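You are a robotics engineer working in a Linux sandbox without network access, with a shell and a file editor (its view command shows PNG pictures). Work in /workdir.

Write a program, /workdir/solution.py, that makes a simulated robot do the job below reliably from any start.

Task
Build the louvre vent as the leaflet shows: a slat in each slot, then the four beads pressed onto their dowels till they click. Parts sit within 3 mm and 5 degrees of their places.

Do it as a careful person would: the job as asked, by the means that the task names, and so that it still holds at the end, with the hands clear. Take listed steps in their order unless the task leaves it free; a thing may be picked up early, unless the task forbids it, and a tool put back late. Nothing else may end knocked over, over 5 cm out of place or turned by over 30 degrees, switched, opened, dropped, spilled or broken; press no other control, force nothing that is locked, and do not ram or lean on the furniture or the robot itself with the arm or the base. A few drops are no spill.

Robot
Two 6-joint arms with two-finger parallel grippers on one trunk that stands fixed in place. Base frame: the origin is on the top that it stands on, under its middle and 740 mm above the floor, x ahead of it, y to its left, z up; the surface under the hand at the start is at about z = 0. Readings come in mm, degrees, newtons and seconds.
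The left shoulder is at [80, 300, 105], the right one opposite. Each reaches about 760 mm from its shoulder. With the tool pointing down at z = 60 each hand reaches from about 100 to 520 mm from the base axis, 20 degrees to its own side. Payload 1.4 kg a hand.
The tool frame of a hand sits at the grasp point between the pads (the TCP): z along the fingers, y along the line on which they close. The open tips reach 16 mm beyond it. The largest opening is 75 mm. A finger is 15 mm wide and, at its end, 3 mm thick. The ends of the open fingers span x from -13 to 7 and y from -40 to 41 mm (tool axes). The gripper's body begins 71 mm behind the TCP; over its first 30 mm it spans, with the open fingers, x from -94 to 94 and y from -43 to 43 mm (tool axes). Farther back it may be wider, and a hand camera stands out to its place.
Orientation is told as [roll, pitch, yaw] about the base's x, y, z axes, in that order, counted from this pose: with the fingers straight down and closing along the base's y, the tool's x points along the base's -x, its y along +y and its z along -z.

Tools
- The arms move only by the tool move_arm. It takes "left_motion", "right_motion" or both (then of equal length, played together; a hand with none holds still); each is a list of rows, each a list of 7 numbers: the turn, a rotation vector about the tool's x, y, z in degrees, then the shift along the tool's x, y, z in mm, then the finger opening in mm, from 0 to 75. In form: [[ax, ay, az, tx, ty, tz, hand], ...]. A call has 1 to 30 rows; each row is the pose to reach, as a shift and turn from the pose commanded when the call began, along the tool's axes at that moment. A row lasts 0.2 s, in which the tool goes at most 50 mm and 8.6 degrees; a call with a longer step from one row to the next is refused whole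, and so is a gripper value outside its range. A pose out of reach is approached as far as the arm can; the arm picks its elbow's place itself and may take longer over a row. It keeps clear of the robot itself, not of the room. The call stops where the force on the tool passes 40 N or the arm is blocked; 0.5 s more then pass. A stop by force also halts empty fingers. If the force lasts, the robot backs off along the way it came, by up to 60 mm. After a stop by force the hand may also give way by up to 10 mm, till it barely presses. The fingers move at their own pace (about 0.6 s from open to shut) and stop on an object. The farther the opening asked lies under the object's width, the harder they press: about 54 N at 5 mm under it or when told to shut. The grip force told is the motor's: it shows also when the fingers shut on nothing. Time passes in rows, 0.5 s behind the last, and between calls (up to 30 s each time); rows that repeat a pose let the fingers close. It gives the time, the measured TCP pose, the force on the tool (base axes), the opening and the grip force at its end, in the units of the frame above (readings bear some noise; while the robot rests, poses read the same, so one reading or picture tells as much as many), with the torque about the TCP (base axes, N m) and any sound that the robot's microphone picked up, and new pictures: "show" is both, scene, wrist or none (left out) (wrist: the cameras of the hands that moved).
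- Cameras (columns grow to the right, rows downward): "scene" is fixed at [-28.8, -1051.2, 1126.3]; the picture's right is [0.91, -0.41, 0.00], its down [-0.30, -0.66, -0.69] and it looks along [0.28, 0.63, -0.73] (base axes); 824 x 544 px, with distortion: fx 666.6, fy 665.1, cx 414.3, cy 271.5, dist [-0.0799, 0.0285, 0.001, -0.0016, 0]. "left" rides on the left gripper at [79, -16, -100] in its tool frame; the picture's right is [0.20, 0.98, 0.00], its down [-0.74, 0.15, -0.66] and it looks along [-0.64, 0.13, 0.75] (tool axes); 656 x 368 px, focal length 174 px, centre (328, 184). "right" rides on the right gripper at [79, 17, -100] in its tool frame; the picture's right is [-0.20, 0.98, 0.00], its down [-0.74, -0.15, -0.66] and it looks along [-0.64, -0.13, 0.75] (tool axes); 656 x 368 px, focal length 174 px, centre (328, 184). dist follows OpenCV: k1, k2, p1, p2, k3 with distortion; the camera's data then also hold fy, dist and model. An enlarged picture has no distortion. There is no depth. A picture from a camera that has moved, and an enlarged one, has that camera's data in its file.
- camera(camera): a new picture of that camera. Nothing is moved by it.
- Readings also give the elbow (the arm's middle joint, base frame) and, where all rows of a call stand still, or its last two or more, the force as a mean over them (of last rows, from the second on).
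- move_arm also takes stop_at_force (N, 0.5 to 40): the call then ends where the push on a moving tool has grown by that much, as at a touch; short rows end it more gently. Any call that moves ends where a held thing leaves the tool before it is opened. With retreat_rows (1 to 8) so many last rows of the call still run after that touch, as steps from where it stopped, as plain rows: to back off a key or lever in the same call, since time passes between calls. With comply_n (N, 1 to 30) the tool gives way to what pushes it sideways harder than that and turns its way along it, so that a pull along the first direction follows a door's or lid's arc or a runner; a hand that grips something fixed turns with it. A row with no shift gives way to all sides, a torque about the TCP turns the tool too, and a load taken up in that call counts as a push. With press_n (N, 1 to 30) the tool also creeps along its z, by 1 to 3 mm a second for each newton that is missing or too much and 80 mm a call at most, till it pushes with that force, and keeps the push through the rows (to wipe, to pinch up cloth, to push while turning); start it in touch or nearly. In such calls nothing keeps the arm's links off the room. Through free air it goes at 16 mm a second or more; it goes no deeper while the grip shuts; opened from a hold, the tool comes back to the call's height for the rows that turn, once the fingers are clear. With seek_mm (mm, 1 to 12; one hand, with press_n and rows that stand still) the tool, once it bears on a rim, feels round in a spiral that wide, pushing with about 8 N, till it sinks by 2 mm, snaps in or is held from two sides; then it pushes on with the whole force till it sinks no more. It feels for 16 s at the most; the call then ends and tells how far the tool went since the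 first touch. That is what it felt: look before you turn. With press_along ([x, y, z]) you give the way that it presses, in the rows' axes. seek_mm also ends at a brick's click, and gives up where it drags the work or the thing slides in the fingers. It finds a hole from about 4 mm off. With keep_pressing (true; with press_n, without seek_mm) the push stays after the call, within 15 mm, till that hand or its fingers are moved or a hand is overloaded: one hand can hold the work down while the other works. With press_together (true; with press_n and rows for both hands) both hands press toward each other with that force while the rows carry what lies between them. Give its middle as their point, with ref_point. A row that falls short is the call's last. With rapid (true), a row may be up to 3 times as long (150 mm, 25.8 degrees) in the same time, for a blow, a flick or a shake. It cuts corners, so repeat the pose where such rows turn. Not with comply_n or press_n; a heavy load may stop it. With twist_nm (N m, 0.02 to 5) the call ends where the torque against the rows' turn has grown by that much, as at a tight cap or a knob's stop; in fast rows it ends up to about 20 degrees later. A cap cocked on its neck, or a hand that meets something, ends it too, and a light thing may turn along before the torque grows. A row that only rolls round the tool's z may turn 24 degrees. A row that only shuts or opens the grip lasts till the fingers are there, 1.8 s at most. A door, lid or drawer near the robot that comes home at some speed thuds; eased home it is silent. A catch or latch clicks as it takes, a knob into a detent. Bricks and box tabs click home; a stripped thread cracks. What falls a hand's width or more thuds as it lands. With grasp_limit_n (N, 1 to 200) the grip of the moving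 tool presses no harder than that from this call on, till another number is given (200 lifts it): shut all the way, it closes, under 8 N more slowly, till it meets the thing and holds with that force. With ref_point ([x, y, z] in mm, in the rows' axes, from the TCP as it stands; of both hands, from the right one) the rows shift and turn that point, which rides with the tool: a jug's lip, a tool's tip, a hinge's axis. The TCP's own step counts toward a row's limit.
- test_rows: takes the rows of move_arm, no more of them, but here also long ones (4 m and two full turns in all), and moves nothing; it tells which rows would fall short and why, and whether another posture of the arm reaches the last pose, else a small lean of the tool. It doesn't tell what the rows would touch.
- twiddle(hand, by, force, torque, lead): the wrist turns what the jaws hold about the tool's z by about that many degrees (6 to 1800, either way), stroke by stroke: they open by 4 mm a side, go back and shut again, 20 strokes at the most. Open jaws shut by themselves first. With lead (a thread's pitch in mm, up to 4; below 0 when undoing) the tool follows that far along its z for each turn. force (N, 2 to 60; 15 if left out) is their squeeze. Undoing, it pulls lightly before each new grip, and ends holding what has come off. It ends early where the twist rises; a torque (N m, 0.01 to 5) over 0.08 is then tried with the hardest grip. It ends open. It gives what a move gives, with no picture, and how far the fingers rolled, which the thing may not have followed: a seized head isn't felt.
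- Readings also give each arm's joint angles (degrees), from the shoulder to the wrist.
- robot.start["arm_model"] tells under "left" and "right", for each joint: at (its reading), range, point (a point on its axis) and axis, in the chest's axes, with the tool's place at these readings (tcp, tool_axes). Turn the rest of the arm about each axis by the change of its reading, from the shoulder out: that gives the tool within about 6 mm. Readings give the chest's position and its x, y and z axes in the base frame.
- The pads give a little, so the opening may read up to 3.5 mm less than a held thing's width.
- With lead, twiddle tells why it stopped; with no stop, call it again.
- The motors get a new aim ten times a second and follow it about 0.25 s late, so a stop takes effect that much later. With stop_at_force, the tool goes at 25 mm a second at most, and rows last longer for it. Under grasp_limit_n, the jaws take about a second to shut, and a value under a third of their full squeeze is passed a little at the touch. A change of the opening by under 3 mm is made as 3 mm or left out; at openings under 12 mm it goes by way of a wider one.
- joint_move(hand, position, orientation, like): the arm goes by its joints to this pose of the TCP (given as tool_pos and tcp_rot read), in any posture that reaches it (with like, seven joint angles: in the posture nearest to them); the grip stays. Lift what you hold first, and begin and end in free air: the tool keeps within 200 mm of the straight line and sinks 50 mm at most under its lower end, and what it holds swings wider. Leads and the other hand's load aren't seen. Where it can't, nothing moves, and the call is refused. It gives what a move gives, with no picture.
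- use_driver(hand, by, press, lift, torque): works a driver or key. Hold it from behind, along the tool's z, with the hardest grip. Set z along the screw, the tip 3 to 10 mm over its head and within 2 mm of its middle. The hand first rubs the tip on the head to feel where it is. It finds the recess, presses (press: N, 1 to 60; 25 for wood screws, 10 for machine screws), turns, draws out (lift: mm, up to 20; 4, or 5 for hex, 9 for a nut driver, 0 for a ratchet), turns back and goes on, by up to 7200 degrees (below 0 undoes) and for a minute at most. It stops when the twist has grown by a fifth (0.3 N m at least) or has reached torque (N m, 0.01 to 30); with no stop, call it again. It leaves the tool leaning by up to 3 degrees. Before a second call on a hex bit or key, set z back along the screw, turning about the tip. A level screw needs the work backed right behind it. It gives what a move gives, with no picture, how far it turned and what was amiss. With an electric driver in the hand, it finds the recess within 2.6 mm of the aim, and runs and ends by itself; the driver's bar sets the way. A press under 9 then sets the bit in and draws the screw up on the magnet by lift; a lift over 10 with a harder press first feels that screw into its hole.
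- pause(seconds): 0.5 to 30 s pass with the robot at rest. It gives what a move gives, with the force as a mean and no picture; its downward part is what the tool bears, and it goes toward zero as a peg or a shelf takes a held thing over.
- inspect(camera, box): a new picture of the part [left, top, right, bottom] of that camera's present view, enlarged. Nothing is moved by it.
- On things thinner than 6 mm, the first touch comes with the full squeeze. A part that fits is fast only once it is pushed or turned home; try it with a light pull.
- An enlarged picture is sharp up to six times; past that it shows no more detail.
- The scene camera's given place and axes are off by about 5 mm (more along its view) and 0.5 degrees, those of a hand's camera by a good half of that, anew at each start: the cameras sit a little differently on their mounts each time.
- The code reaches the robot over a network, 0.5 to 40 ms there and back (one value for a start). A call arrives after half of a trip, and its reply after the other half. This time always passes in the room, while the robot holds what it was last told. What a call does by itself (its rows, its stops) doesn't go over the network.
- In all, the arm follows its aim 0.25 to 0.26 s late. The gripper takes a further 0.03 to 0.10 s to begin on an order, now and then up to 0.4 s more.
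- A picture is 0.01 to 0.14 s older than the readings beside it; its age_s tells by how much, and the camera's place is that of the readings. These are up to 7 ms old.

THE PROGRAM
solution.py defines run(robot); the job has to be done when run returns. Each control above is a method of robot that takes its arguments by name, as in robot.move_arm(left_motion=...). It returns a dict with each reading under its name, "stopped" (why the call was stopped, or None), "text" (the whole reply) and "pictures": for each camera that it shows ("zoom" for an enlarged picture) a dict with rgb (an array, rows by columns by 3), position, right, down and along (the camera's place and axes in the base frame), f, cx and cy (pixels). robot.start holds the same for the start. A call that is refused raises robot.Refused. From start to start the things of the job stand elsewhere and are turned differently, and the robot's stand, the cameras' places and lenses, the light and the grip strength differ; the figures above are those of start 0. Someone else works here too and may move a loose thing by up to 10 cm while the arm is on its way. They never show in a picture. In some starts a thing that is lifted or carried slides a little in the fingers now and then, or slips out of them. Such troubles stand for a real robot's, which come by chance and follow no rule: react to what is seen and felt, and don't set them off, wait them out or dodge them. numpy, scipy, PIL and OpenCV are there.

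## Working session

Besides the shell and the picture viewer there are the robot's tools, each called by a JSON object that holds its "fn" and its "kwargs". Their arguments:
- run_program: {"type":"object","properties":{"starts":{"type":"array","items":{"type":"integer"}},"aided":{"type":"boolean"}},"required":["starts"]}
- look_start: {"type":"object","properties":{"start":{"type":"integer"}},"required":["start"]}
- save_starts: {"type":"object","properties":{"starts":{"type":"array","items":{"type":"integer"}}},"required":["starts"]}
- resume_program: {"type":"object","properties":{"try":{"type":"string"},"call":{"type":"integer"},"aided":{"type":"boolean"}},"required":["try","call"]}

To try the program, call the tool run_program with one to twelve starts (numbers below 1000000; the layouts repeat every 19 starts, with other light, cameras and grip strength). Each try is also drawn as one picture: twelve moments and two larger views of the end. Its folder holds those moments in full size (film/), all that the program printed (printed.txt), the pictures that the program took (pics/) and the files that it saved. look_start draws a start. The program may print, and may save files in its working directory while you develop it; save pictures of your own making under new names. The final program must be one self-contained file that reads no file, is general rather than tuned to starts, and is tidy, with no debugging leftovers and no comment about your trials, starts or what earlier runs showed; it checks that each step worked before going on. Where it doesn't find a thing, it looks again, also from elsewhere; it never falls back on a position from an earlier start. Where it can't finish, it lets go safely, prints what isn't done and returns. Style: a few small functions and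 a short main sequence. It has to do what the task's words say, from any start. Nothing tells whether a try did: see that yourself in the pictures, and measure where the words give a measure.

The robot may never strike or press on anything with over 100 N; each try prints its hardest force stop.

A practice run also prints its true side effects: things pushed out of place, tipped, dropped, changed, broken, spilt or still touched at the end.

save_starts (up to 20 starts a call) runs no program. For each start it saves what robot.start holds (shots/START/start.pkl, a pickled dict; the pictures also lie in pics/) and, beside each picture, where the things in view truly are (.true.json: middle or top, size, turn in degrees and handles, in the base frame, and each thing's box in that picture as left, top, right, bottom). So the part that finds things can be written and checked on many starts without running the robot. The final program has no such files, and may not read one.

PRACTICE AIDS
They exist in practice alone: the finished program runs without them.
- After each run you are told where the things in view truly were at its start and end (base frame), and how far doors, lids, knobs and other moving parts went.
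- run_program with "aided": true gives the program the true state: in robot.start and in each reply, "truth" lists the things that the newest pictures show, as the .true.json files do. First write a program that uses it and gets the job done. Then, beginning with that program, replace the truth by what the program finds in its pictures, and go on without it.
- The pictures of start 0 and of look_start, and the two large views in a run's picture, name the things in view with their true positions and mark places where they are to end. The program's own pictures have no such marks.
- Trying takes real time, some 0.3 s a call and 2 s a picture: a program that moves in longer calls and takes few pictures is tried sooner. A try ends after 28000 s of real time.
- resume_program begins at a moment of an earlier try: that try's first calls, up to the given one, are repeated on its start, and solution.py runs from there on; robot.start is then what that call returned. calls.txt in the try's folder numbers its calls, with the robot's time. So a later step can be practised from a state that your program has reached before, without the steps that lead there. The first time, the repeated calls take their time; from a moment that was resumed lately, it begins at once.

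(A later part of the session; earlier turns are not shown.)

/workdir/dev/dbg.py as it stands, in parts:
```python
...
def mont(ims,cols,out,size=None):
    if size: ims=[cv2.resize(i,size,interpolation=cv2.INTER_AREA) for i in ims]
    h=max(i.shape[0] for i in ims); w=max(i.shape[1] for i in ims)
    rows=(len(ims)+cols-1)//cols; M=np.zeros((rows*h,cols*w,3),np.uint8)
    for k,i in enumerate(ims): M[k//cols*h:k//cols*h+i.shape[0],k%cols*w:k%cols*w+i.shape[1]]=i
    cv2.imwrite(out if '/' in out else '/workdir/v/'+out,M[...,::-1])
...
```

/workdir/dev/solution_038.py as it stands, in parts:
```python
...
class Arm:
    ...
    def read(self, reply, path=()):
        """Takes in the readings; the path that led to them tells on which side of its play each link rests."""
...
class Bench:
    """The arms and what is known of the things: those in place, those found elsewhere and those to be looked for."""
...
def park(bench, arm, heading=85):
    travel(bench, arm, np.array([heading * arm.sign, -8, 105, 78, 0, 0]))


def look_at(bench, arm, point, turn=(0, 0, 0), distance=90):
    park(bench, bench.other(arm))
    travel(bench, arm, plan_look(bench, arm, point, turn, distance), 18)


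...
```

View /workdir/v/a.png

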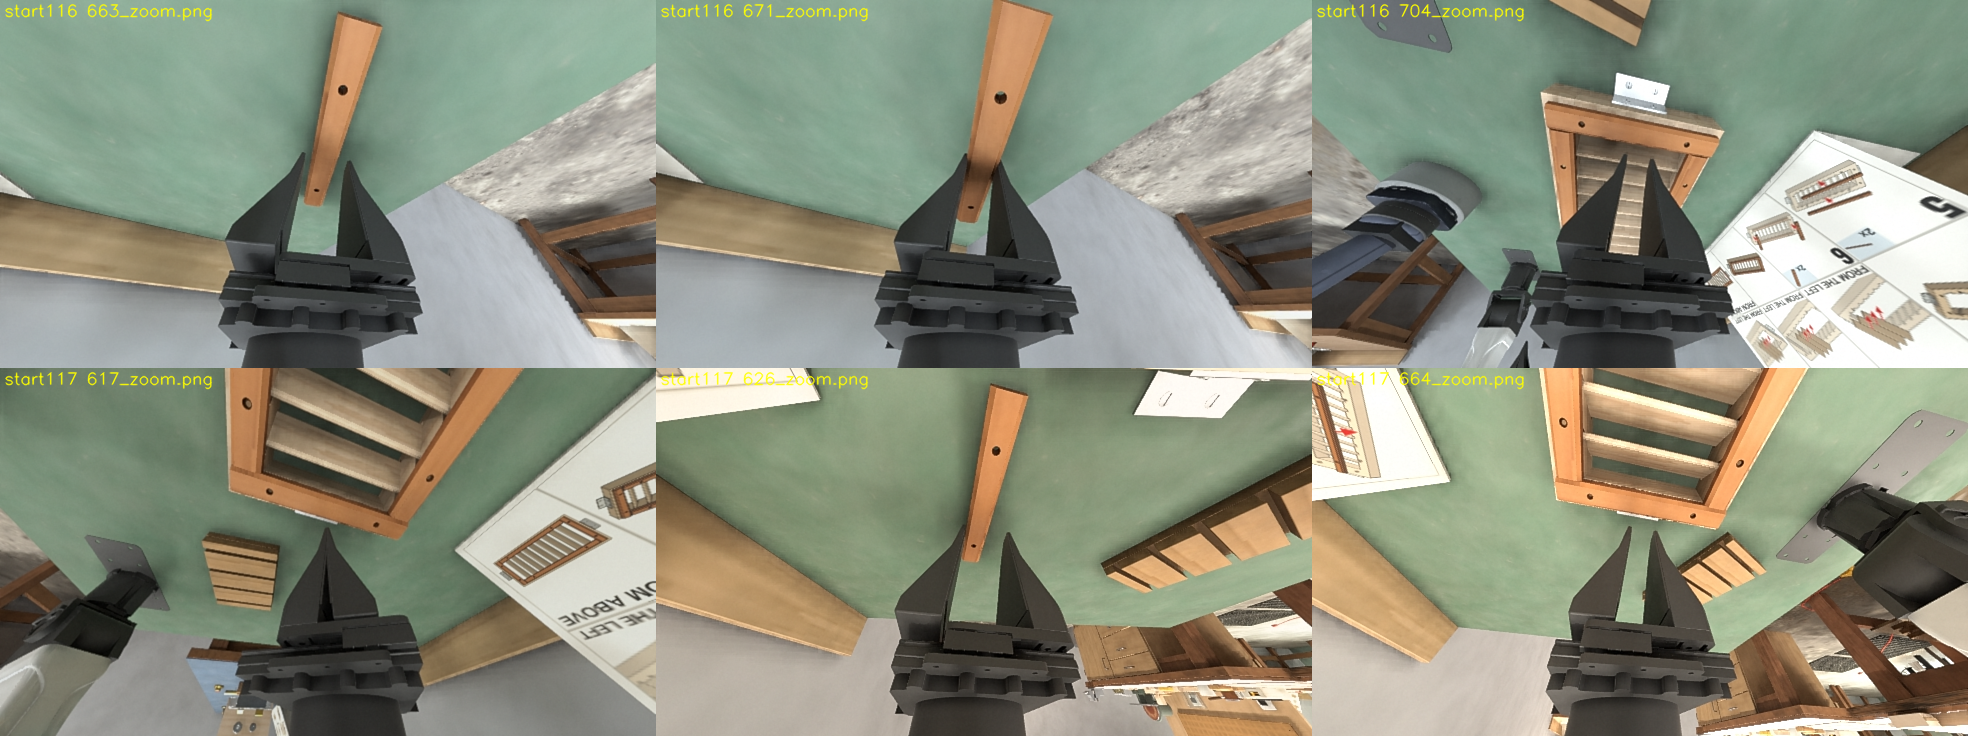

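```bash
cd /workdir; tail -n1 runs/038_start116/calls.txt runs/038_start117/calls.txt; cat > solution.py <<'EOF'
import cv2
def run(robot):
    for k,(p,o) in enumerate([([300,-20,200],[0,0,0])]):
        robot.joint_move(hand='right',position=p,orientation=o)
        cv2.imwrite(f'z{k}.png',robot.camera(camera='right')['pictures']['right']['rgb'][...,::-1])
EOF
```

```text
==> runs/038_start116/calls.txt <==
660 1234.1 s move_arm

==> runs/038_start117/calls.txt <==
626 1245.1 s move_arm
```

{"fn": "resume_program", "kwargs": {"try": "038_start116", "call": 660}}

```text
start 116: the program crashed; ended at 1234 s after 1 calls; force stops 0; side effects: none; picture: runs/039_start116/film.png
truly, at the start (base frame, mm): louvre slat middle [256.0, 434.0, 28.0], turned -101.0 degrees; louvre slat middle [248.0, 393.0, 28.0], turned -101.0 degrees; louvre slat middle [240.0, 351.0, 28.0], turned -101.0 degrees; louvre slat middle [232.0, 310.0, 28.0], turned -101.0 degrees; louvre slat middle [224.0, 269.0, 28.0], turned -101.0 degrees; louvre slat middle [302.0, -302.0, 28.0], turned -126.0 degrees; louvre slat middle [278.0, -335.0, 28.0], turned -126.0 degrees; louvre slat middle [253.0, -369.0, 28.0], turned -126.0 degrees; louvre slat middle [228.0, -403.0, 28.0], turned -126.0 degrees; long bead middle [431.0, -56.0, 6.0], turned -90.0 degrees; short bead middle [389.0, 539.0, 6.0], turned -72.0 degrees; long bead middle [478.0, -14.0, 6.0], turned -88.0 degrees; short bead middle [515.0, -343.0, 6.0], turned 61.0 degrees; slat holder middle [265.0, -352.0, 11.0], turned -126.0 degrees; slat holder middle [240.0, 351.0, 11.0], turned -101.0 degrees; leaflet middle [618.0, -1.0, 133.0], turned -89.0 degrees
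truly, at the end (base frame, mm): louvre slat middle [285.0, 70.0, 20.0], turned 90.0 degrees; louvre slat middle [285.0, 36.0, 20.0], turned 90.0 degrees; louvre slat middle [285.0, 2.0, 20.0], turned 90.0 degrees; louvre slat middle [285.0, 138.0, 20.0], turned 90.0 degrees; louvre slat middle [285.0, 104.0, 20.0], turned 90.0 degrees; long bead middle [361.0, 0.0, 46.0], turned -90.0 degrees; short bead middle [285.0, 177.0, 46.0], turned -90.0 degrees; long bead middle [209.0, 0.0, 46.0], turned -90.0 degrees; short bead middle [285.0, -177.0, 46.0], turned 90.0 degrees; slat holder middle [240.0, 353.0, 11.0], turned -101.0 degrees; slat holder middle [266.0, -351.0, 11.0], turned -126.0 degrees
Traceback (most recent call last):
  File "solution.py", line 4, in run
    robot.joint_move(hand='right',position=p,orientation=o)
    ~~~~~~~~~~~~~~~~^^^^^^^^^^^^^^^^^^^^^^^^^^^^^^^^^^^^^^^
Refused: it found no way there; nothing moved
```

{"fn": "resume_program", "kwargs": {"try": "038_start117", "call": 626}}

```text
start 117: the program crashed; ended at 1245 s after 1 calls; force stops 0; side effects: none; picture: runs/040_start117/film.png
truly, at the start (base frame, mm): louvre slat middle [241.0, 549.0, 28.0], turned -119.0 degrees; louvre slat middle [220.0, 512.0, 28.0], turned -119.0 degrees; louvre slat middle [199.0, 475.0, 28.0], turned -119.0 degrees; louvre slat middle [179.0, 439.0, 28.0], turned -119.0 degrees; louvre slat middle [158.0, 402.0, 28.0], turned -119.0 degrees; louvre slat middle [247.0, -153.0, 28.0], turned -87.0 degrees; louvre slat middle [249.0, -195.0, 28.0], turned -87.0 degrees; louvre slat middle [252.0, -237.0, 28.0], turned -87.0 degrees; louvre slat middle [254.0, -279.0, 28.0], turned -87.0 degrees; long bead middle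 [516.0, -38.0, 6.0], turned 93.0 degrees; short bead middle [467.0, 445.0, 6.0], turned 170.0 degrees; long bead middle [328.0, 153.0, 6.0], turned -74.0 degrees; short bead middle [442.0, -140.0, 6.0], turned -14.0 degrees; slat holder middle [250.0, -216.0, 11.0], turned -87.0 degrees; slat holder middle [199.0, 475.0, 11.0], turned -119.0 degrees; leaflet middle [662.0, 152.0, 133.0], turned -93.0 degrees
truly, at the end (base frame, mm): louvre slat middle [335.0, 288.0, 20.0], turned -90.0 degrees; louvre slat middle [335.0, 220.0, 20.0], turned -90.0 degrees; long bead middle [258.0, 150.0, 46.0], turned 90.0 degrees; short bead middle [335.0, 327.0, 46.0], turned 90.0 degrees; long bead middle [411.0, 150.0, 46.0], turned -90.0 degrees; short bead middle [335.0, -27.0, 46.0], turned -90.0 degrees; slat holder middle [201.0, 478.0, 11.0], turned -119.0 degrees; slat holder middle [251.0, -215.0, 11.0], turned -87.0 degrees
Traceback (most recent call last):
  File "solution.py", line 4, in run
    robot.joint_move(hand='right',position=p,orientation=o)
    ~~~~~~~~~~~~~~~~^^^^^^^^^^^^^^^^^^^^^^^^^^^^^^^^^^^^^^^
Refused: it found no way there; nothing moved
```

```bash
cp /workdir/dev/solution_038.py /workdir/solution.py; md5sum /workdir/solution.py
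```

```text
ef1c15ea7b5280941de525609a2132e6  /workdir/solution.py
```

```bash
cd /workdir; cat > solution.py <<'EOF'
import types,cv2,numpy as np
S=types.ModuleType('s'); exec(open('/workdir/dev/solution_038.py').read(),S.__dict__)
def run(robot):
    pics={k:robot.camera(camera=k)['pictures'][k] for k in('left','right')}
    class R:
        start={**robot.start,'pictures':pics}; Refused=robot.Refused
        def __getattr__(s,k): return getattr(robot,k)
    b=S.Bench(R()); left,right=b.arms
    S.park(b,left,0); S.park(b,right,-20)
    S.look_at(b,right,(310,-10,40),(0,0,90),130); S.park(b,left,10)
    cv2.imwrite('z0.png',robot.camera(camera='right')['pictures']['right']['rgb'][...,::-1])
EOF
```

```text
(no output)
```

{"fn": "resume_program", "kwargs": {"try": "038_start116", "call": 660}}

```text
start 116: the program ran to its end; ended at 1261 s after 9 calls; force stops 0; side effects: none; picture: runs/041_start116/film.png
truly, at the start (base frame, mm): louvre slat middle [256.0, 434.0, 28.0], turned -101.0 degrees; louvre slat middle [248.0, 393.0, 28.0], turned -101.0 degrees; louvre slat middle [240.0, 351.0, 28.0], turned -101.0 degrees; louvre slat middle [232.0, 310.0, 28.0], turned -101.0 degrees; louvre slat middle [224.0, 269.0, 28.0], turned -101.0 degrees; louvre slat middle [302.0, -302.0, 28.0], turned -126.0 degrees; louvre slat middle [278.0, -335.0, 28.0], turned -126.0 degrees; louvre slat middle [253.0, -369.0, 28.0], turned -126.0 degrees; louvre slat middle [228.0, -403.0, 28.0], turned -126.0 degrees; long bead middle [431.0, -56.0, 6.0], turned -90.0 degrees; short bead middle [389.0, 539.0, 6.0], turned -72.0 degrees; long bead middle [478.0, -14.0, 6.0], turned -88.0 degrees; short bead middle [515.0, -343.0, 6.0], turned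 61.0 degrees; slat holder middle [265.0, -352.0, 11.0], turned -126.0 degrees; slat holder middle [240.0, 351.0, 11.0], turned -101.0 degrees; leaflet middle [618.0, -1.0, 133.0], turned -89.0 degrees
truly, at the end (base frame, mm): louvre slat middle [285.0, 70.0, 20.0], turned 90.0 degrees; louvre slat middle [285.0, 36.0, 20.0], turned 90.0 degrees; louvre slat middle [285.0, 2.0, 20.0], turned 90.0 degrees; louvre slat middle [285.0, 138.0, 20.0], turned 90.0 degrees; louvre slat middle [285.0, 104.0, 20.0], turned 90.0 degrees; louvre slat middle [285.0, -134.0, 20.0], turned -90.0 degrees; louvre slat middle [285.0, -100.0, 20.0], turned -90.0 degrees; louvre slat middle [285.0, -66.0, 20.0], turned -90.0 degrees; louvre slat middle [285.0, -32.0, 20.0], turned -90.0 degrees; long bead middle [361.0, 0.0, 46.0], turned -90.0 degrees; short bead middle [285.0, 177.0, 46.0], turned -90.0 degrees; long bead middle [209.0, 0.0, 46.0], turned -90.0 degrees; short bead middle [285.0, -177.0, 46.0], turned 90.0 degrees; slat holder middle [240.0, 353.0, 11.0], turned -101.0 degrees; leaflet middle [618.0, -1.0, 133.0], turned -89.0 degrees; slat holder middle [266.0, -351.0, 11.0], turned -126.0 degrees
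```

{"fn": "resume_program", "kwargs": {"try": "038_start117", "call": 626}}

```text
start 117: the program ran to its end; ended at 1272 s after 9 calls; force stops 0; side effects: none; picture: runs/042_start117/film.png
truly, at the start (base frame, mm): louvre slat middle [241.0, 549.0, 28.0], turned -119.0 degrees; louvre slat middle [220.0, 512.0, 28.0], turned -119.0 degrees; louvre slat middle [199.0, 475.0, 28.0], turned -119.0 degrees; louvre slat middle [179.0, 439.0, 28.0], turned -119.0 degrees; louvre slat middle [158.0, 402.0, 28.0], turned -119.0 degrees; louvre slat middle [247.0, -153.0, 28.0], turned -87.0 degrees; louvre slat middle [249.0, -195.0, 28.0], turned -87.0 degrees; louvre slat middle [252.0, -237.0, 28.0], turned -87.0 degrees; louvre slat middle [254.0, -279.0, 28.0], turned -87.0 degrees; long bead middle [516.0, -38.0, 6.0], turned 93.0 degrees; short bead middle [467.0, 445.0, 6.0], turned 170.0 degrees; long bead middle [328.0, 153.0, 6.0], turned -74.0 degrees; short bead middle [442.0, -140.0, 6.0], turned -14.0 degrees; slat holder middle [250.0, -216.0, 11.0], turned -87.0 degrees; slat holder middle [199.0, 475.0, 11.0], turned -119.0 degrees; leaflet middle [662.0, 152.0, 133.0], turned -93.0 degrees
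truly, at the end (base frame, mm): louvre slat middle [335.0, 288.0, 20.0], turned -90.0 degrees; louvre slat middle [335.0, 220.0, 20.0], turned -90.0 degrees; louvre slat middle [335.0, 152.0, 20.0], turned -90.0 degrees; louvre slat middle [335.0, 186.0, 20.0], turned -90.0 degrees; louvre slat middle [335.0, 254.0, 20.0], turned -90.0 degrees; louvre slat middle [335.0, 16.0, 20.0], turned -90.0 degrees; louvre slat middle [335.0, 50.0, 20.0], turned -90.0 degrees; louvre slat middle [336.0, 84.0, 20.0], turned -90.0 degrees; louvre slat middle [335.0, 118.0, 20.0], turned -90.0 degrees; long bead middle [258.0, 150.0, 46.0], turned 90.0 degrees; short bead middle [335.0, 327.0, 46.0], turned 90.0 degrees; long bead middle [411.0, 150.0, 46.0], turned -90.0 degrees; short bead middle [335.0, -27.0, 46.0], turned -90.0 degrees; slat holder middle [201.0, 478.0, 11.0], turned -119.0 degrees; slat holder middle [251.0, -215.0, 11.0], turned -87.0 degrees; leaflet middle [662.0, 152.0, 133.0], turned -93.0 degrees
```

```bash
cp /workdir/dev/solution_038.py /workdir/solution.py; md5sum /workdir/solution.py
```

```text
ef1c15ea7b5280941de525609a2132e6  /workdir/solution.py
```

{"fn": "run_program", "kwargs": {"starts": [126,127,128,129,130,131,132,133,134,136,139,141]}}

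```text
start 126: the program ran to its end; ended at 1166 s after 608 calls; force stops 0; side effects: none; picture: runs/043_start126/film.png
truly, at the start (base frame, mm): louvre slat middle [234.0, 227.0, 28.0], turned -82.0 degrees; louvre slat middle [240.0, 186.0, 28.0], turned -82.0 degrees; louvre slat middle [246.0, 144.0, 28.0], turned -82.0 degrees; louvre slat middle [252.0, 103.0, 28.0], turned -82.0 degrees; louvre slat middle [258.0, 61.0, 28.0], turned -82.0 degrees; louvre slat middle [274.0, -480.0, 28.0], turned -107.0 degrees; louvre slat middle [262.0, -520.0, 28.0], turned -107.0 degrees; louvre slat middle [250.0, -560.0, 28.0], turned -107.0 degrees; louvre slat middle [238.0, -601.0, 28.0], turned -107.0 degrees; long bead middle [425.0, -164.0, 6.0], turned -94.0 degrees; short bead middle [270.0, 331.0, 6.0], turned 81.0 degrees; long bead middle [483.0, -216.0, 6.0], turned -90.0 degrees; short bead middle [517.0, -470.0, 6.0], turned -101.0 degrees; leaflet middle [620.0, -206.0, 133.0], turned -89.0 degrees; slat holder middle [246.0, 144.0, 11.0], turned -82.0 degrees; slat holder middle [256.0, -540.0, 11.0], turned -107.0 degrees
truly, at the end (base frame, mm): louvre slat middle [285.0, -62.0, 20.0], turned 90.0 degrees; louvre slat middle [285.0, -96.0, 20.0], turned 90.0 degrees; louvre slat middle [285.0, -130.0, 20.0], turned 90.0 degrees; louvre slat middle [285.0, -164.0, 20.0], turned -90.0 degrees; louvre slat middle [285.0, -198.0, 20.0], turned -90.0 degrees; louvre slat middle [285.0, -334.0, 20.0], turned -90.0 degrees; louvre slat middle [285.0, -300.0, 20.0], turned -90.0 degrees; louvre slat middle [285.0, -266.0, 20.0], turned -90.0 degrees; louvre slat middle [285.0, -232.0, 20.0], turned -90.0 degrees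; long bead middle [362.0, -200.0, 46.0], turned -90.0 degrees; short bead middle [285.0, -23.0, 46.0], turned 90.0 degrees; long bead middle [209.0, -200.0, 46.0], turned -90.0 degrees; short bead middle [285.0, -377.0, 46.0], turned -90.0 degrees; slat holder middle [255.0, -542.0, 11.0], turned -107.0 degrees; slat holder middle [246.0, 146.0, 11.0], turned -82.0 degrees
Trying again: the long bead is not where it was

start 127: the program ran to its end; ended at 1167 s after 652 calls; force stops 0; side effects: none; picture: runs/043_start127/film.png
truly, at the start (base frame, mm): louvre slat middle [271.0, 337.0, 28.0], turned -99.0 degrees; louvre slat middle [264.0, 295.0, 28.0], turned -99.0 degrees; louvre slat middle [258.0, 254.0, 28.0], turned -99.0 degrees; louvre slat middle [251.0, 212.0, 28.0], turned -99.0 degrees; louvre slat middle [244.0, 171.0, 28.0], turned -99.0 degrees; louvre slat middle [200.0, -393.0, 28.0], turned -96.0 degrees; louvre slat middle [195.0, -435.0, 28.0], turned -96.0 degrees; louvre slat middle [190.0, -476.0, 28.0], turned -96.0 degrees; louvre slat middle [186.0, -518.0, 28.0], turned -96.0 degrees; long bead middle [428.0, -195.0, 6.0], turned -89.0 degrees; short bead middle [548.0, 197.0, 6.0], turned -49.0 degrees; long bead middle [484.0, -83.0, 6.0], turned -89.0 degrees; short bead middle [405.0, -500.0, 6.0], turned 57.0 degrees; slat holder middle [258.0, 254.0, 11.0], turned -99.0 degrees; leaflet middle [614.0, -126.0, 133.0], turned -88.0 degrees; slat holder middle [193.0, -455.0, 11.0], turned -96.0 degrees
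truly, at the end (base frame, mm): louvre slat middle [285.0, 4.0, 20.0], turned 90.0 degrees; louvre slat middle [285.0, -30.0, 20.0], turned 90.0 degrees; louvre slat middle [285.0, -64.0, 20.0], turned 90.0 degrees; louvre slat middle [285.0, -98.0, 20.0], turned 90.0 degrees; louvre slat middle [285.0, -132.0, 20.0], turned 90.0 degrees; louvre slat middle [285.0, 38.0, 20.0], turned -90.0 degrees; louvre slat middle [285.0, -234.0, 20.0], turned -90.0 degrees; louvre slat middle [285.0, -200.0, 20.0], turned -90.0 degrees; louvre slat middle [285.0, -166.0, 20.0], turned -90.0 degrees; long bead middle [361.0, -100.0, 46.0], turned -90.0 degrees; short bead middle [285.0, 77.0, 46.0], turned -90.0 degrees; long bead middle [209.0, -100.0, 46.0], turned -90.0 degrees; short bead middle [285.0, -277.0, 46.0], turned 90.0 degrees; slat holder middle [192.0, -459.0, 11.0], turned -96.0 degrees; slat holder middle [258.0, 254.0, 11.0], turned -100.0 degrees

start 128: the program ran to its end; ended at 1405 s after 699 calls; force stops 0; side effects: none; picture: runs/043_start128/film.png
truly, at the start (base frame, mm): louvre slat middle [301.0, 416.0, 28.0], turned -67.0 degrees; louvre slat middle [318.0, 377.0, 28.0], turned -67.0 degrees; louvre slat middle [334.0, 339.0, 28.0], turned -67.0 degrees; louvre slat middle [351.0, 300.0, 28.0], turned -67.0 degrees; louvre slat middle [367.0, 262.0, 28.0], turned -67.0 degrees; louvre slat middle [190.0, -295.0, 28.0], turned -70.0 degrees; louvre slat middle [204.0, -334.0, 28.0], turned -70.0 degrees; louvre slat middle [219.0, -373.0, 28.0], turned -70.0 degrees; louvre slat middle [233.0, -413.0, 28.0], turned -70.0 degrees; long bead middle [475.0, -51.0, 6.0], turned -90.0 degrees; short bead middle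 [605.0, 314.0, 6.0], turned 153.0 degrees; long bead middle [518.0, -26.0, 6.0], turned -89.0 degrees; short bead middle [473.0, -426.0, 6.0], turned -105.0 degrees; slat holder middle [334.0, 339.0, 11.0], turned -67.0 degrees; slat holder middle [211.0, -354.0, 11.0], turned -70.0 degrees; leaflet middle [666.0, -36.0, 133.0], turned -88.0 degrees
truly, at the end (base frame, mm): louvre slat middle [335.0, 20.0, 20.0], turned 90.0 degrees; louvre slat middle [335.0, -14.0, 20.0], turned 90.0 degrees; louvre slat middle [335.0, -48.0, 20.0], turned 90.0 degrees; louvre slat middle [335.0, -82.0, 20.0], turned 90.0 degrees; louvre slat middle [335.0, -116.0, 20.0], turned 90.0 degrees; louvre slat middle [335.0, 88.0, 20.0], turned 90.0 degrees; louvre slat middle [335.0, 54.0, 20.0], turned -90.0 degrees; louvre slat middle [335.0, -184.0, 20.0], turned -90.0 degrees; louvre slat middle [335.0, -150.0, 20.0], turned -90.0 degrees; long bead middle [411.0, -50.0, 46.0], turned -90.0 degrees; short bead middle [335.0, 127.0, 46.0], turned 90.0 degrees; long bead middle [258.0, -50.0, 46.0], turned -90.0 degrees; short bead middle [335.0, -227.0, 46.0], turned -90.0 degrees; slat holder middle [212.0, -356.0, 11.0], turned -69.0 degrees; slat holder middle [334.0, 338.0, 11.0], turned -67.0 degrees
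Trying again: the short bead is not where it was

start 129: the program ran to its end; ended at 1263 s after 647 calls; force stops 0; side effects: none; picture: runs/043_start129/film.png
truly, at the start (base frame, mm): louvre slat middle [216.0, 321.0, 28.0], turned -102.0 degrees; louvre slat middle [207.0, 280.0, 28.0], turned -102.0 degrees; louvre slat middle [199.0, 239.0, 28.0], turned -102.0 degrees; louvre slat middle [181.0, 157.0, 28.0], turned -102.0 degrees; louvre slat middle [334.0, -394.0, 28.0], turned -72.0 degrees; louvre slat middle [347.0, -434.0, 28.0], turned -72.0 degrees; louvre slat middle [360.0, -474.0, 28.0], turned -72.0 degrees; louvre slat middle [373.0, -514.0, 28.0], turned -72.0 degrees; long bead middle [483.0, -78.0, 6.0], turned -91.0 degrees; short bead middle [387.0, 330.0, 6.0], turned -157.0 degrees; long bead middle [534.0, -50.0, 6.0], turned -90.0 degrees; short bead middle [531.0, -478.0, 6.0], turned -174.0 degrees; slat holder middle [354.0, -454.0, 11.0], turned -72.0 degrees; slat holder middle [199.0, 239.0, 11.0], turned -102.0 degrees
truly, at the end (base frame, mm): louvre slat middle [335.0, 38.0, 20.0], turned 90.0 degrees; louvre slat middle [335.0, 4.0, 20.0], turned 90.0 degrees; louvre slat middle [335.0, -30.0, 20.0], turned 90.0 degrees; louvre slat middle [335.0, -64.0, 20.0], turned 90.0 degrees; louvre slat middle [335.0, -98.0, 20.0], turned 90.0 degrees; louvre slat middle [335.0, -234.0, 20.0], turned -90.0 degrees; louvre slat middle [335.0, -200.0, 20.0], turned -90.0 degrees; louvre slat middle [335.0, -166.0, 20.0], turned -90.0 degrees; louvre slat middle [336.0, -132.0, 20.0], turned -90.0 degrees; long bead middle [412.0, -100.0, 46.0], turned -90.0 degrees; short bead middle [335.0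, 77.0, 46.0], turned -90.0 degrees; long bead middle [258.0, -100.0, 46.0], turned -90.0 degrees; short bead middle [335.0, -277.0, 46.0], turned -90.0 degrees; slat holder middle [355.0, -456.0, 11.0], turned -73.0 degrees; slat holder middle [199.0, 240.0, 11.0], turned -102.0 degrees

start 130: the program ran to its end; ended at 1372 s after 686 calls; force stops 0; side effects: none; picture: runs/043_start130/film.png
truly, at the start (base frame, mm): louvre slat middle [267.0, 374.0, 28.0], turned -95.0 degrees; louvre slat middle [264.0, 333.0, 28.0], turned -95.0 degrees; louvre slat middle [260.0, 291.0, 28.0], turned -95.0 degrees; louvre slat middle [256.0, 249.0, 28.0], turned -95.0 degrees; louvre slat middle [252.0, 207.0, 28.0], turned -95.0 degrees; louvre slat middle [186.0, -339.0, 28.0], turned -70.0 degrees; louvre slat middle [200.0, -379.0, 28.0], turned -70.0 degrees; louvre slat middle [214.0, -418.0, 28.0], turned -70.0 degrees; louvre slat middle [229.0, -458.0, 28.0], turned -70.0 degrees; long bead middle [435.0, 33.0, 6.0], turned -89.0 degrees; short bead middle [384.0, 455.0, 6.0], turned -68.0 degrees; long bead middle [487.0, -39.0, 6.0], turned -91.0 degrees; short bead middle [449.0, -390.0, 6.0], turned -51.0 degrees; slat holder middle [260.0, 291.0, 11.0], turned -95.0 degrees; slat holder middle [207.0, -398.0, 11.0], turned -70.0 degrees; leaflet middle [616.0, -80.0, 133.0], turned -90.0 degrees
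truly, at the end (base frame, mm): louvre slat middle [285.0, 54.0, 20.0], turned 90.0 degrees; louvre slat middle [285.0, 20.0, 20.0], turned 90.0 degrees; louvre slat middle [285.0, -14.0, 20.0], turned 90.0 degrees; louvre slat middle [285.0, -48.0, 20.0], turned 90.0 degrees; louvre slat middle [285.0, -82.0, 20.0], turned 90.0 degrees; louvre slat middle [285.0, 88.0, 20.0], turned 90.0 degrees; louvre slat middle [285.0, -184.0, 20.0], turned -90.0 degrees; louvre slat middle [285.0, -150.0, 20.0], turned -90.0 degrees; louvre slat middle [285.0, -116.0, 20.0], turned -90.0 degrees; long bead middle [361.0, -50.0, 46.0], turned -90.0 degrees; short bead middle [285.0, 127.0, 46.0], turned -90.0 degrees; long bead middle [208.0, -50.0, 46.0], turned -90.0 degrees; short bead middle [285.0, -227.0, 46.0], turned -90.0 degrees; slat holder middle [208.0, -400.0, 11.0], turned -70.0 degrees; slat holder middle [260.0, 291.0, 11.0], turned -95.0 degrees

start 131: the program ran to its end; ended at 1334 s after 658 calls; force stops 0; side effects: none; picture: runs/043_start131/film.png
truly, at the start (base frame, mm): louvre slat middle [213.0, 358.0, 28.0], turned -74.0 degrees; louvre slat middle [224.0, 318.0, 28.0], turned -74.0 degrees; louvre slat middle [236.0, 278.0, 28.0], turned -74.0 degrees; louvre slat middle [248.0, 237.0, 28.0], turned -74.0 degrees; louvre slat middle [259.0, 197.0, 28.0], turned -74.0 degrees; louvre slat middle [325.0, -367.0, 28.0], turned -124.0 degrees; louvre slat middle [302.0, -401.0, 28.0], turned -124.0 degrees; louvre slat middle [278.0, -436.0, 28.0], turned -124.0 degrees; louvre slat middle [254.0, -471.0, 28.0], turned -124.0 degrees; long bead middle [480.0, -2.0, 6.0], turned 94.0 degrees; short bead middle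 [504.0, 265.0, 6.0], turned 38.0 degrees; long bead middle [533.0, -50.0, 6.0], turned -90.0 degrees; short bead middle [563.0, -447.0, 6.0], turned -115.0 degrees; slat holder middle [290.0, -419.0, 11.0], turned -124.0 degrees; slat holder middle [236.0, 278.0, 11.0], turned -74.0 degrees; leaflet middle [667.0, -128.0, 133.0], turned -88.0 degrees
truly, at the end (base frame, mm): louvre slat middle [335.0, 88.0, 20.0], turned 90.0 degrees; louvre slat middle [335.0, 54.0, 20.0], turned 90.0 degrees; louvre slat middle [335.0, 20.0, 20.0], turned 90.0 degrees; louvre slat middle [335.0, -14.0, 20.0], turned 90.0 degrees; louvre slat middle [335.0, -48.0, 20.0], turned 90.0 degrees; louvre slat middle [335.0, -184.0, 20.0], turned -90.0 degrees; louvre slat middle [335.0, -150.0, 20.0], turned -90.0 degrees; louvre slat middle [335.0, -116.0, 20.0], turned -90.0 degrees; louvre slat middle [335.0, -82.0, 20.0], turned -90.0 degrees; long bead middle [411.0, -50.0, 46.0], turned 90.0 degrees; short bead middle [335.0, 127.0, 46.0], turned 90.0 degrees; long bead middle [259.0, -50.0, 46.0], turned -90.0 degrees; short bead middle [335.0, -227.0, 46.0], turned -90.0 degrees; slat holder middle [290.0, -419.0, 11.0], turned -124.0 degrees; slat holder middle [236.0, 276.0, 11.0], turned -74.0 degrees

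start 132: the program ran to its end; ended at 1320 s after 674 calls; force stops 0; side effects: none; picture: runs/043_start132/film.png
truly, at the start (base frame, mm): louvre slat middle [244.0, 317.0, 28.0], turned -85.0 degrees; louvre slat middle [248.0, 276.0, 28.0], turned -85.0 degrees; louvre slat middle [251.0, 234.0, 28.0], turned -85.0 degrees; louvre slat middle [255.0, 192.0, 28.0], turned -85.0 degrees; louvre slat middle [258.0, 150.0, 28.0], turned -85.0 degrees; louvre slat middle [285.0, -383.0, 28.0], turned -86.0 degrees; louvre slat middle [288.0, -425.0, 28.0], turned -86.0 degrees; louvre slat middle [291.0, -466.0, 28.0], turned -86.0 degrees; louvre slat middle [294.0, -508.0, 28.0], turned -86.0 degrees; long bead middle [433.0, -143.0, 6.0], turned -92.0 degrees; short bead middle [461.0, 172.0, 6.0], turned 121.0 degrees; long bead middle [483.0, -100.0, 6.0], turned -90.0 degrees; short bead middle [508.0, -406.0, 6.0], turned -82.0 degrees; slat holder middle [290.0, -445.0, 11.0], turned -86.0 degrees; slat holder middle [251.0, 234.0, 11.0], turned -85.0 degrees
truly, at the end (base frame, mm): louvre slat middle [285.0, 38.0, 20.0], turned 90.0 degrees; louvre slat middle [285.0, 4.0, 20.0], turned 90.0 degrees; louvre slat middle [285.0, -30.0, 20.0], turned 90.0 degrees; louvre slat middle [285.0, -64.0, 20.0], turned 90.0 degrees; louvre slat middle [285.0, -98.0, 20.0], turned 90.0 degrees; louvre slat middle [285.0, -234.0, 20.0], turned -90.0 degrees; louvre slat middle [285.0, -200.0, 20.0], turned -90.0 degrees; louvre slat middle [286.0, -166.0, 20.0], turned -90.0 degrees; louvre slat middle [285.0, -132.0, 20.0], turned -90.0 degrees; long bead middle [361.0, -100.0, 46.0], turned -90.0 degrees; short bead middle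 [285.0, 77.0, 46.0], turned 90.0 degrees; long bead middle [208.0, -100.0, 46.0], turned -90.0 degrees; short bead middle [285.0, -277.0, 46.0], turned -90.0 degrees; slat holder middle [290.0, -447.0, 11.0], turned -87.0 degrees; slat holder middle [251.0, 233.0, 11.0], turned -85.0 degrees

start 133: the program ran to its end; ended at 1358 s after 704 calls; force stops 0; side effects: none; picture: runs/043_start133/film.png
truly, at the start (base frame, mm): louvre slat middle [365.0, 315.0, 28.0], turned -91.0 degrees; louvre slat middle [364.0, 273.0, 28.0], turned -91.0 degrees; louvre slat middle [364.0, 231.0, 28.0], turned -91.0 degrees; louvre slat middle [363.0, 189.0, 28.0], turned -91.0 degrees; louvre slat middle [362.0, 147.0, 28.0], turned -91.0 degrees; louvre slat middle [217.0, -371.0, 28.0], turned -110.0 degrees; louvre slat middle [203.0, -411.0, 28.0], turned -110.0 degrees; louvre slat middle [189.0, -450.0, 28.0], turned -110.0 degrees; louvre slat middle [175.0, -490.0, 28.0], turned -110.0 degrees; long bead middle [481.0, -157.0, 6.0], turned -88.0 degrees; short bead middle [595.0, 226.0, 6.0], turned 28.0 degrees; long bead middle [533.0, -150.0, 6.0], turned -90.0 degrees; short bead middle [507.0, -510.0, 6.0], turned -51.0 degrees; slat holder middle [364.0, 231.0, 11.0], turned -91.0 degrees; slat holder middle [196.0, -430.0, 11.0], turned -110.0 degrees
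truly, at the end (base frame, mm): louvre slat middle [335.0, -12.0, 20.0], turned 90.0 degrees; louvre slat middle [335.0, -46.0, 20.0], turned 90.0 degrees; louvre slat middle [335.0, -80.0, 20.0], turned 90.0 degrees; louvre slat middle [335.0, -114.0, 20.0], turned 90.0 degrees; louvre slat middle [335.0, -148.0, 20.0], turned 90.0 degrees; louvre slat middle [335.0, -250.0, 20.0], turned -90.0 degrees; louvre slat middle [335.0, -216.0, 20.0], turned -90.0 degrees; louvre slat middle [336.0, -284.0, 20.0], turned -90.0 degrees; louvre slat middle [335.0, -182.0, 20.0], turned -90.0 degrees; long bead middle [411.0, -150.0, 46.0], turned -90.0 degrees; short bead middle [335.0, 27.0, 46.0], turned 90.0 degrees; long bead middle [258.0, -150.0, 46.0], turned 90.0 degrees; short bead middle [335.0, -327.0, 46.0], turned -90.0 degrees; slat holder middle [195.0, -433.0, 11.0], turned -110.0 degrees; slat holder middle [364.0, 231.0, 11.0], turned -91.0 degrees
Trying again: the frame doesn't show

start 134: the program ran to its end; ended at 1293 s after 648 calls; force stops 0; side effects: none; picture: runs/043_start134/film.png
truly, at the start (base frame, mm): louvre slat middle [233.0, 278.0, 28.0], turned -96.0 degrees; louvre slat middle [228.0, 236.0, 28.0], turned -96.0 degrees; louvre slat middle [224.0, 194.0, 28.0], turned -96.0 degrees; louvre slat middle [219.0, 152.0, 28.0], turned -96.0 degrees; louvre slat middle [214.0, 111.0, 28.0], turned -96.0 degrees; louvre slat middle [129.0, -451.0, 28.0], turned -79.0 degrees; louvre slat middle [137.0, -492.0, 28.0], turned -79.0 degrees; louvre slat middle [144.0, -533.0, 28.0], turned -79.0 degrees; louvre slat middle [152.0, -575.0, 28.0], turned -79.0 degrees; long bead middle [351.0, -5.0, 6.0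], turned -89.0 degrees; short bead middle [437.0, 268.0, 6.0], turned 0.0 degrees; long bead middle [418.0, -200.0, 6.0], turned -94.0 degrees; short bead middle [321.0, -597.0, 6.0], turned 7.0 degrees; leaflet middle [567.0, -248.0, 133.0], turned -92.0 degrees; slat holder middle [224.0, 194.0, 11.0], turned -96.0 degrees; slat holder middle [140.0, -513.0, 11.0], turned -79.0 degrees
truly, at the end (base frame, mm): louvre slat middle [235.0, -12.0, 20.0], turned 90.0 degrees; louvre slat middle [235.0, -46.0, 20.0], turned 90.0 degrees; louvre slat middle [235.0, -80.0, 20.0], turned 90.0 degrees; louvre slat middle [235.0, -114.0, 20.0], turned 90.0 degrees; louvre slat middle [235.0, -148.0, 20.0], turned 90.0 degrees; louvre slat middle [235.0, -284.0, 20.0], turned -90.0 degrees; louvre slat middle [235.0, -250.0, 20.0], turned -90.0 degrees; louvre slat middle [235.0, -216.0, 20.0], turned -90.0 degrees; louvre slat middle [235.0, -182.0, 20.0], turned 90.0 degrees; long bead middle [158.0, -150.0, 46.0], turned -90.0 degrees; short bead middle [235.0, 27.0, 46.0], turned 90.0 degrees; long bead middle [312.0, -150.0, 46.0], turned -90.0 degrees; short bead middle [235.0, -327.0, 46.0], turned 90.0 degrees; slat holder middle [141.0, -515.0, 11.0], turned -79.0 degrees; slat holder middle [224.0, 194.0, 11.0], turned -96.0 degrees

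start 136: the program ran to its end; ended at 1801 s after 830 calls; force stops 3, the hardest at 43 N; side effects: none; picture: runs/043_start136/film.png
truly, at the start (base frame, mm): louvre slat middle [241.0, 549.0, 28.0], turned -119.0 degrees; louvre slat middle [220.0, 512.0, 28.0], turned -119.0 degrees; louvre slat middle [199.0, 475.0, 28.0], turned -119.0 degrees; louvre slat middle [179.0, 439.0, 28.0], turned -119.0 degrees; louvre slat middle [158.0, 402.0, 28.0], turned -119.0 degrees; louvre slat middle [247.0, -153.0, 28.0], turned -87.0 degrees; louvre slat middle [249.0, -195.0, 28.0], turned -87.0 degrees; louvre slat middle [252.0, -237.0, 28.0], turned -87.0 degrees; louvre slat middle [254.0, -279.0, 28.0], turned -87.0 degrees; long bead middle [516.0, -38.0, 6.0], turned 93.0 degrees; short bead middle [467.0, 445.0, 6.0], turned 170.0 degrees; long bead middle [328.0, 153.0, 6.0], turned -74.0 degrees; short bead middle [442.0, -140.0, 6.0], turned -14.0 degrees; slat holder middle [250.0, -216.0, 11.0], turned -87.0 degrees; slat holder middle [199.0, 475.0, 11.0], turned -119.0 degrees; leaflet middle [662.0, 152.0, 133.0], turned -93.0 degrees
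truly, at the end (base frame, mm): louvre slat middle [335.0, 288.0, 20.0], turned -90.0 degrees; louvre slat middle [334.0, 220.0, 20.0], turned -90.0 degrees; louvre slat middle [335.0, 152.0, 20.0], turned -90.0 degrees; louvre slat middle [335.0, 186.0, 20.0], turned -90.0 degrees; louvre slat middle [335.0, 254.0, 20.0], turned -90.0 degrees; louvre slat middle [335.0, 16.0, 20.0], turned -90.0 degrees; louvre slat middle [335.0, 50.0, 20.0], turned -90.0 degrees; louvre slat middle [335.0, 84.0, 20.0], turned -90.0 degrees; louvre slat middle [335.0, 118.0, 20.0], turned -90.0 degrees; long bead middle [259.0, 150.0, 46.0], turned 90.0 degrees; short bead middle [335.0, 327.0, 46.0], turned 90.0 degrees; long bead middle [411.0, 150.0, 46.0], turned -90.0 degrees; short bead middle [335.0, -27.0, 46.0], turned -90.0 degrees; slat holder middle [201.0, 478.0, 11.0], turned -120.0 degrees; slat holder middle [251.0, -215.0, 11.0], turned -87.0 degrees
Trying again: the long bead slipped out of the fingers
Trying again: the long bead doesn't go home
Trying again: the long bead doesn't go home
Trying again: the long bead doesn't go home
Trying again: the long bead is not where it was

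start 139: the program ran to its end; ended at 907 s after 546 calls; force stops 0; side effects: none; picture: runs/043_start139/film.png
truly, at the start (base frame, mm): louvre slat middle [245.0, 679.0, 28.0], turned -74.0 degrees; louvre slat middle [257.0, 639.0, 28.0], turned -74.0 degrees; louvre slat middle [269.0, 599.0, 28.0], turned -74.0 degrees; louvre slat middle [280.0, 558.0, 28.0], turned -74.0 degrees; louvre slat middle [292.0, 518.0, 28.0], turned -74.0 degrees; louvre slat middle [188.0, -29.0, 28.0], turned -84.0 degrees; louvre slat middle [193.0, -71.0, 28.0], turned -84.0 degrees; louvre slat middle [197.0, -112.0, 28.0], turned -84.0 degrees; louvre slat middle [202.0, -154.0, 28.0], turned -84.0 degrees; long bead middle [466.0, 192.0, 6.0], turned 93.0 degrees; short bead middle [534.0, 551.0, 6.0], turned -82.0 degrees; long bead middle [533.0, 250.0, 6.0], turned -90.0 degrees; short bead middle [444.0, -90.0, 6.0], turned 149.0 degrees; leaflet middle [666.0, 247.0, 133.0], turned -91.0 degrees; slat holder middle [195.0, -92.0, 11.0], turned -84.0 degrees; slat holder middle [269.0, 599.0, 11.0], turned -74.0 degrees
truly, at the end (base frame, mm): louvre slat middle [335.0, 388.0, 20.0], turned -90.0 degrees; louvre slat middle [335.0, 354.0, 20.0], turned -90.0 degrees; louvre slat middle [335.0, 320.0, 20.0], turned -90.0 degrees; louvre slat middle [335.0, 286.0, 20.0], turned -90.0 degrees; louvre slat middle [335.0, 252.0, 20.0], turned -90.0 degrees; louvre slat middle [335.0, 116.0, 20.0], turned -90.0 degrees; louvre slat middle [335.0, 150.0, 20.0], turned -90.0 degrees; louvre slat middle [335.0, 184.0, 20.0], turned -90.0 degrees; louvre slat middle [335.0, 218.0, 20.0], turned -90.0 degrees; long bead middle [411.0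, 250.0, 46.0], turned 90.0 degrees; short bead middle [335.0, 427.0, 46.0], turned -90.0 degrees; long bead middle [258.0, 250.0, 46.0], turned -90.0 degrees; short bead middle [335.0, 73.0, 46.0], turned 90.0 degrees; slat holder middle [268.0, 600.0, 11.0], turned -74.0 degrees

start 141: the program ran to its end; ended at 1540 s after 745 calls; force stops 0; side effects: none; picture: runs/043_start141/film.png
truly, at the start (base frame, mm): louvre slat middle [275.0, 374.0, 28.0], turned -104.0 degrees; louvre slat middle [265.0, 333.0, 28.0], turned -104.0 degrees; louvre slat middle [254.0, 293.0, 28.0], turned -104.0 degrees; louvre slat middle [244.0, 252.0, 28.0], turned -104.0 degrees; louvre slat middle [234.0, 211.0, 28.0], turned -104.0 degrees; louvre slat middle [307.0, -344.0, 28.0], turned -101.0 degrees; louvre slat middle [298.0, -386.0, 28.0], turned -101.0 degrees; louvre slat middle [290.0, -427.0, 28.0], turned -101.0 degrees; louvre slat middle [282.0, -468.0, 28.0], turned -101.0 degrees; long bead middle [484.0, 44.0, 6.0], turned -95.0 degrees; short bead middle [531.0, 334.0, 6.0], turned 123.0 degrees; long bead middle [348.0, -50.0, 6.0], turned 92.0 degrees; short bead middle [556.0, -287.0, 6.0], turned 80.0 degrees; slat holder middle [254.0, 293.0, 11.0], turned -104.0 degrees; slat holder middle [294.0, -406.0, 11.0], turned -101.0 degrees; leaflet middle [640.0, 30.0, 133.0], turned -94.0 degrees
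truly, at the end (base frame, mm): louvre slat middle [335.0, 88.0, 20.0], turned 90.0 degrees; louvre slat middle [335.0, 54.0, 20.0], turned 90.0 degrees; louvre slat middle [335.0, 20.0, 20.0], turned 90.0 degrees; louvre slat middle [335.0, -14.0, 20.0], turned 90.0 degrees; louvre slat middle [335.0, -48.0, 20.0], turned 90.0 degrees; louvre slat middle [335.0, -184.0, 20.0], turned -90.0 degrees; louvre slat middle [334.0, -150.0, 20.0], turned -90.0 degrees; louvre slat middle [335.0, -116.0, 20.0], turned -90.0 degrees; louvre slat middle [335.0, -82.0, 20.0], turned -90.0 degrees; long bead middle [258.0, -50.0, 46.0], turned -90.0 degrees; short bead middle [335.0, 127.0, 46.0], turned 90.0 degrees; long bead middle [411.0, -50.0, 46.0], turned 90.0 degrees; short bead middle [335.0, -227.0, 46.0], turned 90.0 degrees; slat holder middle [294.0, -407.0, 11.0], turned -101.0 degrees; slat holder middle [255.0, 293.0, 11.0], turned -104.0 degrees
```

```bash
cd /workdir/runs/043_start136; sed -n '470,480p' calls.txt; ls pics/*_zoom.png | sed 's/pics.//;s/_zoom.png//' | sort -n | tail -75 | tr '\n' ' '; cat pics/$(ls pics | grep json | tail -1) | head -30
```

```text
470 903.7 s move_arm
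471 904.5 s move_arm
472 904.5 s inspect
473 906.5 s move_arm
474 907.6 s move_arm
475 914.8 s move_arm
476 914.8 s inspect
477 922.3 s move_arm
478 924.8 s move_arm
479 924.8 s inspect
480 927.1 s move_arm
547 549 553 558 561 572 574 577 580 583 594 599 604 611 613 620 622 631 634 636 638 642 650 652 659 661 669 672 674 676 678 685 687 696 698 705 707 709 715 717 724 727 730 732 734 736 738 750 753 756 759 762 765 768 779 783 785 795 797 804 806 811 814 825 829 832 841 843 851 853 857 860 871 875 878 {"position": [338.0, 407.3, 203.8], "right": [0.9989, -0.0394, -0.0288], "down": [-0.0108, -0.755, 0.6556], "along": [-0.0475, -0.6546, -0.7545], "f": 173.5, "cx": 328.0, "cy": 184.0, "age_s": 0.029}
```

View /workdir/runs/043_start136/film.png

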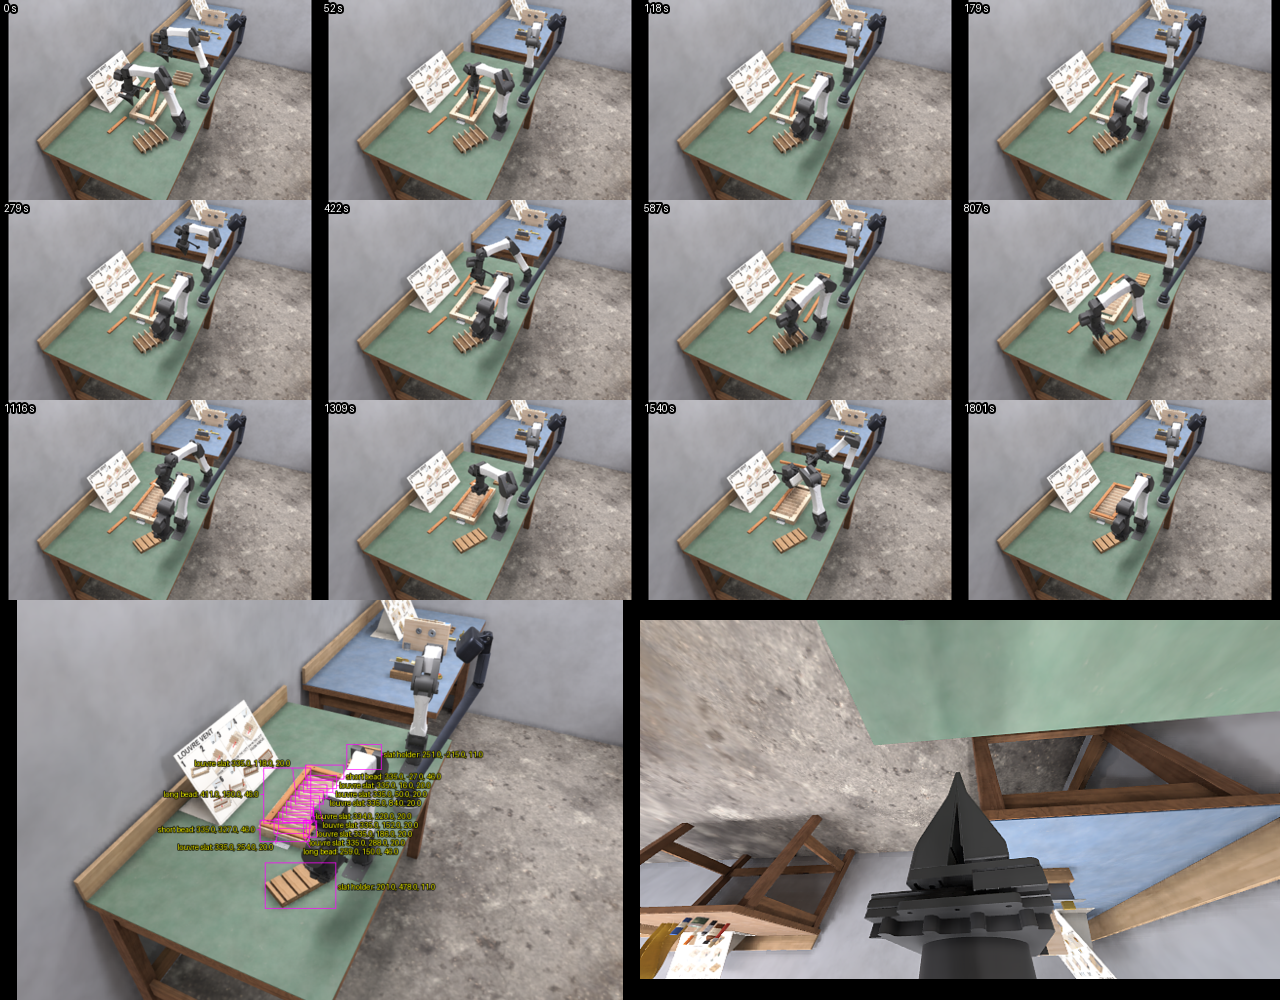

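```bash
cd /workdir/dev; cat > /tmp/m.py <<'EOF'
from dbg import *
ims=[]
for n in sys.argv[1:]:
    im=np.ascontiguousarray(cv2.imread(f'/workdir/runs/043_start136/pics/{n}_zoom.png')[...,::-1]); im=cv2.resize(im,(492,276),interpolation=cv2.INTER_AREA); cv2.putText(im,n,(4,16),0,.55,(255,255,0),1,cv2.LINE_AA); ims.append(im)
mont(ims,4,'a.png')
EOF
PYTHONPATH=.:$PYTHONPATH python3 /tmp/m.py 599 611 613 620 622 631 634 636 638 642 650 659 672 674 676 705 707 709 715 717
```

```text
(no output)
```

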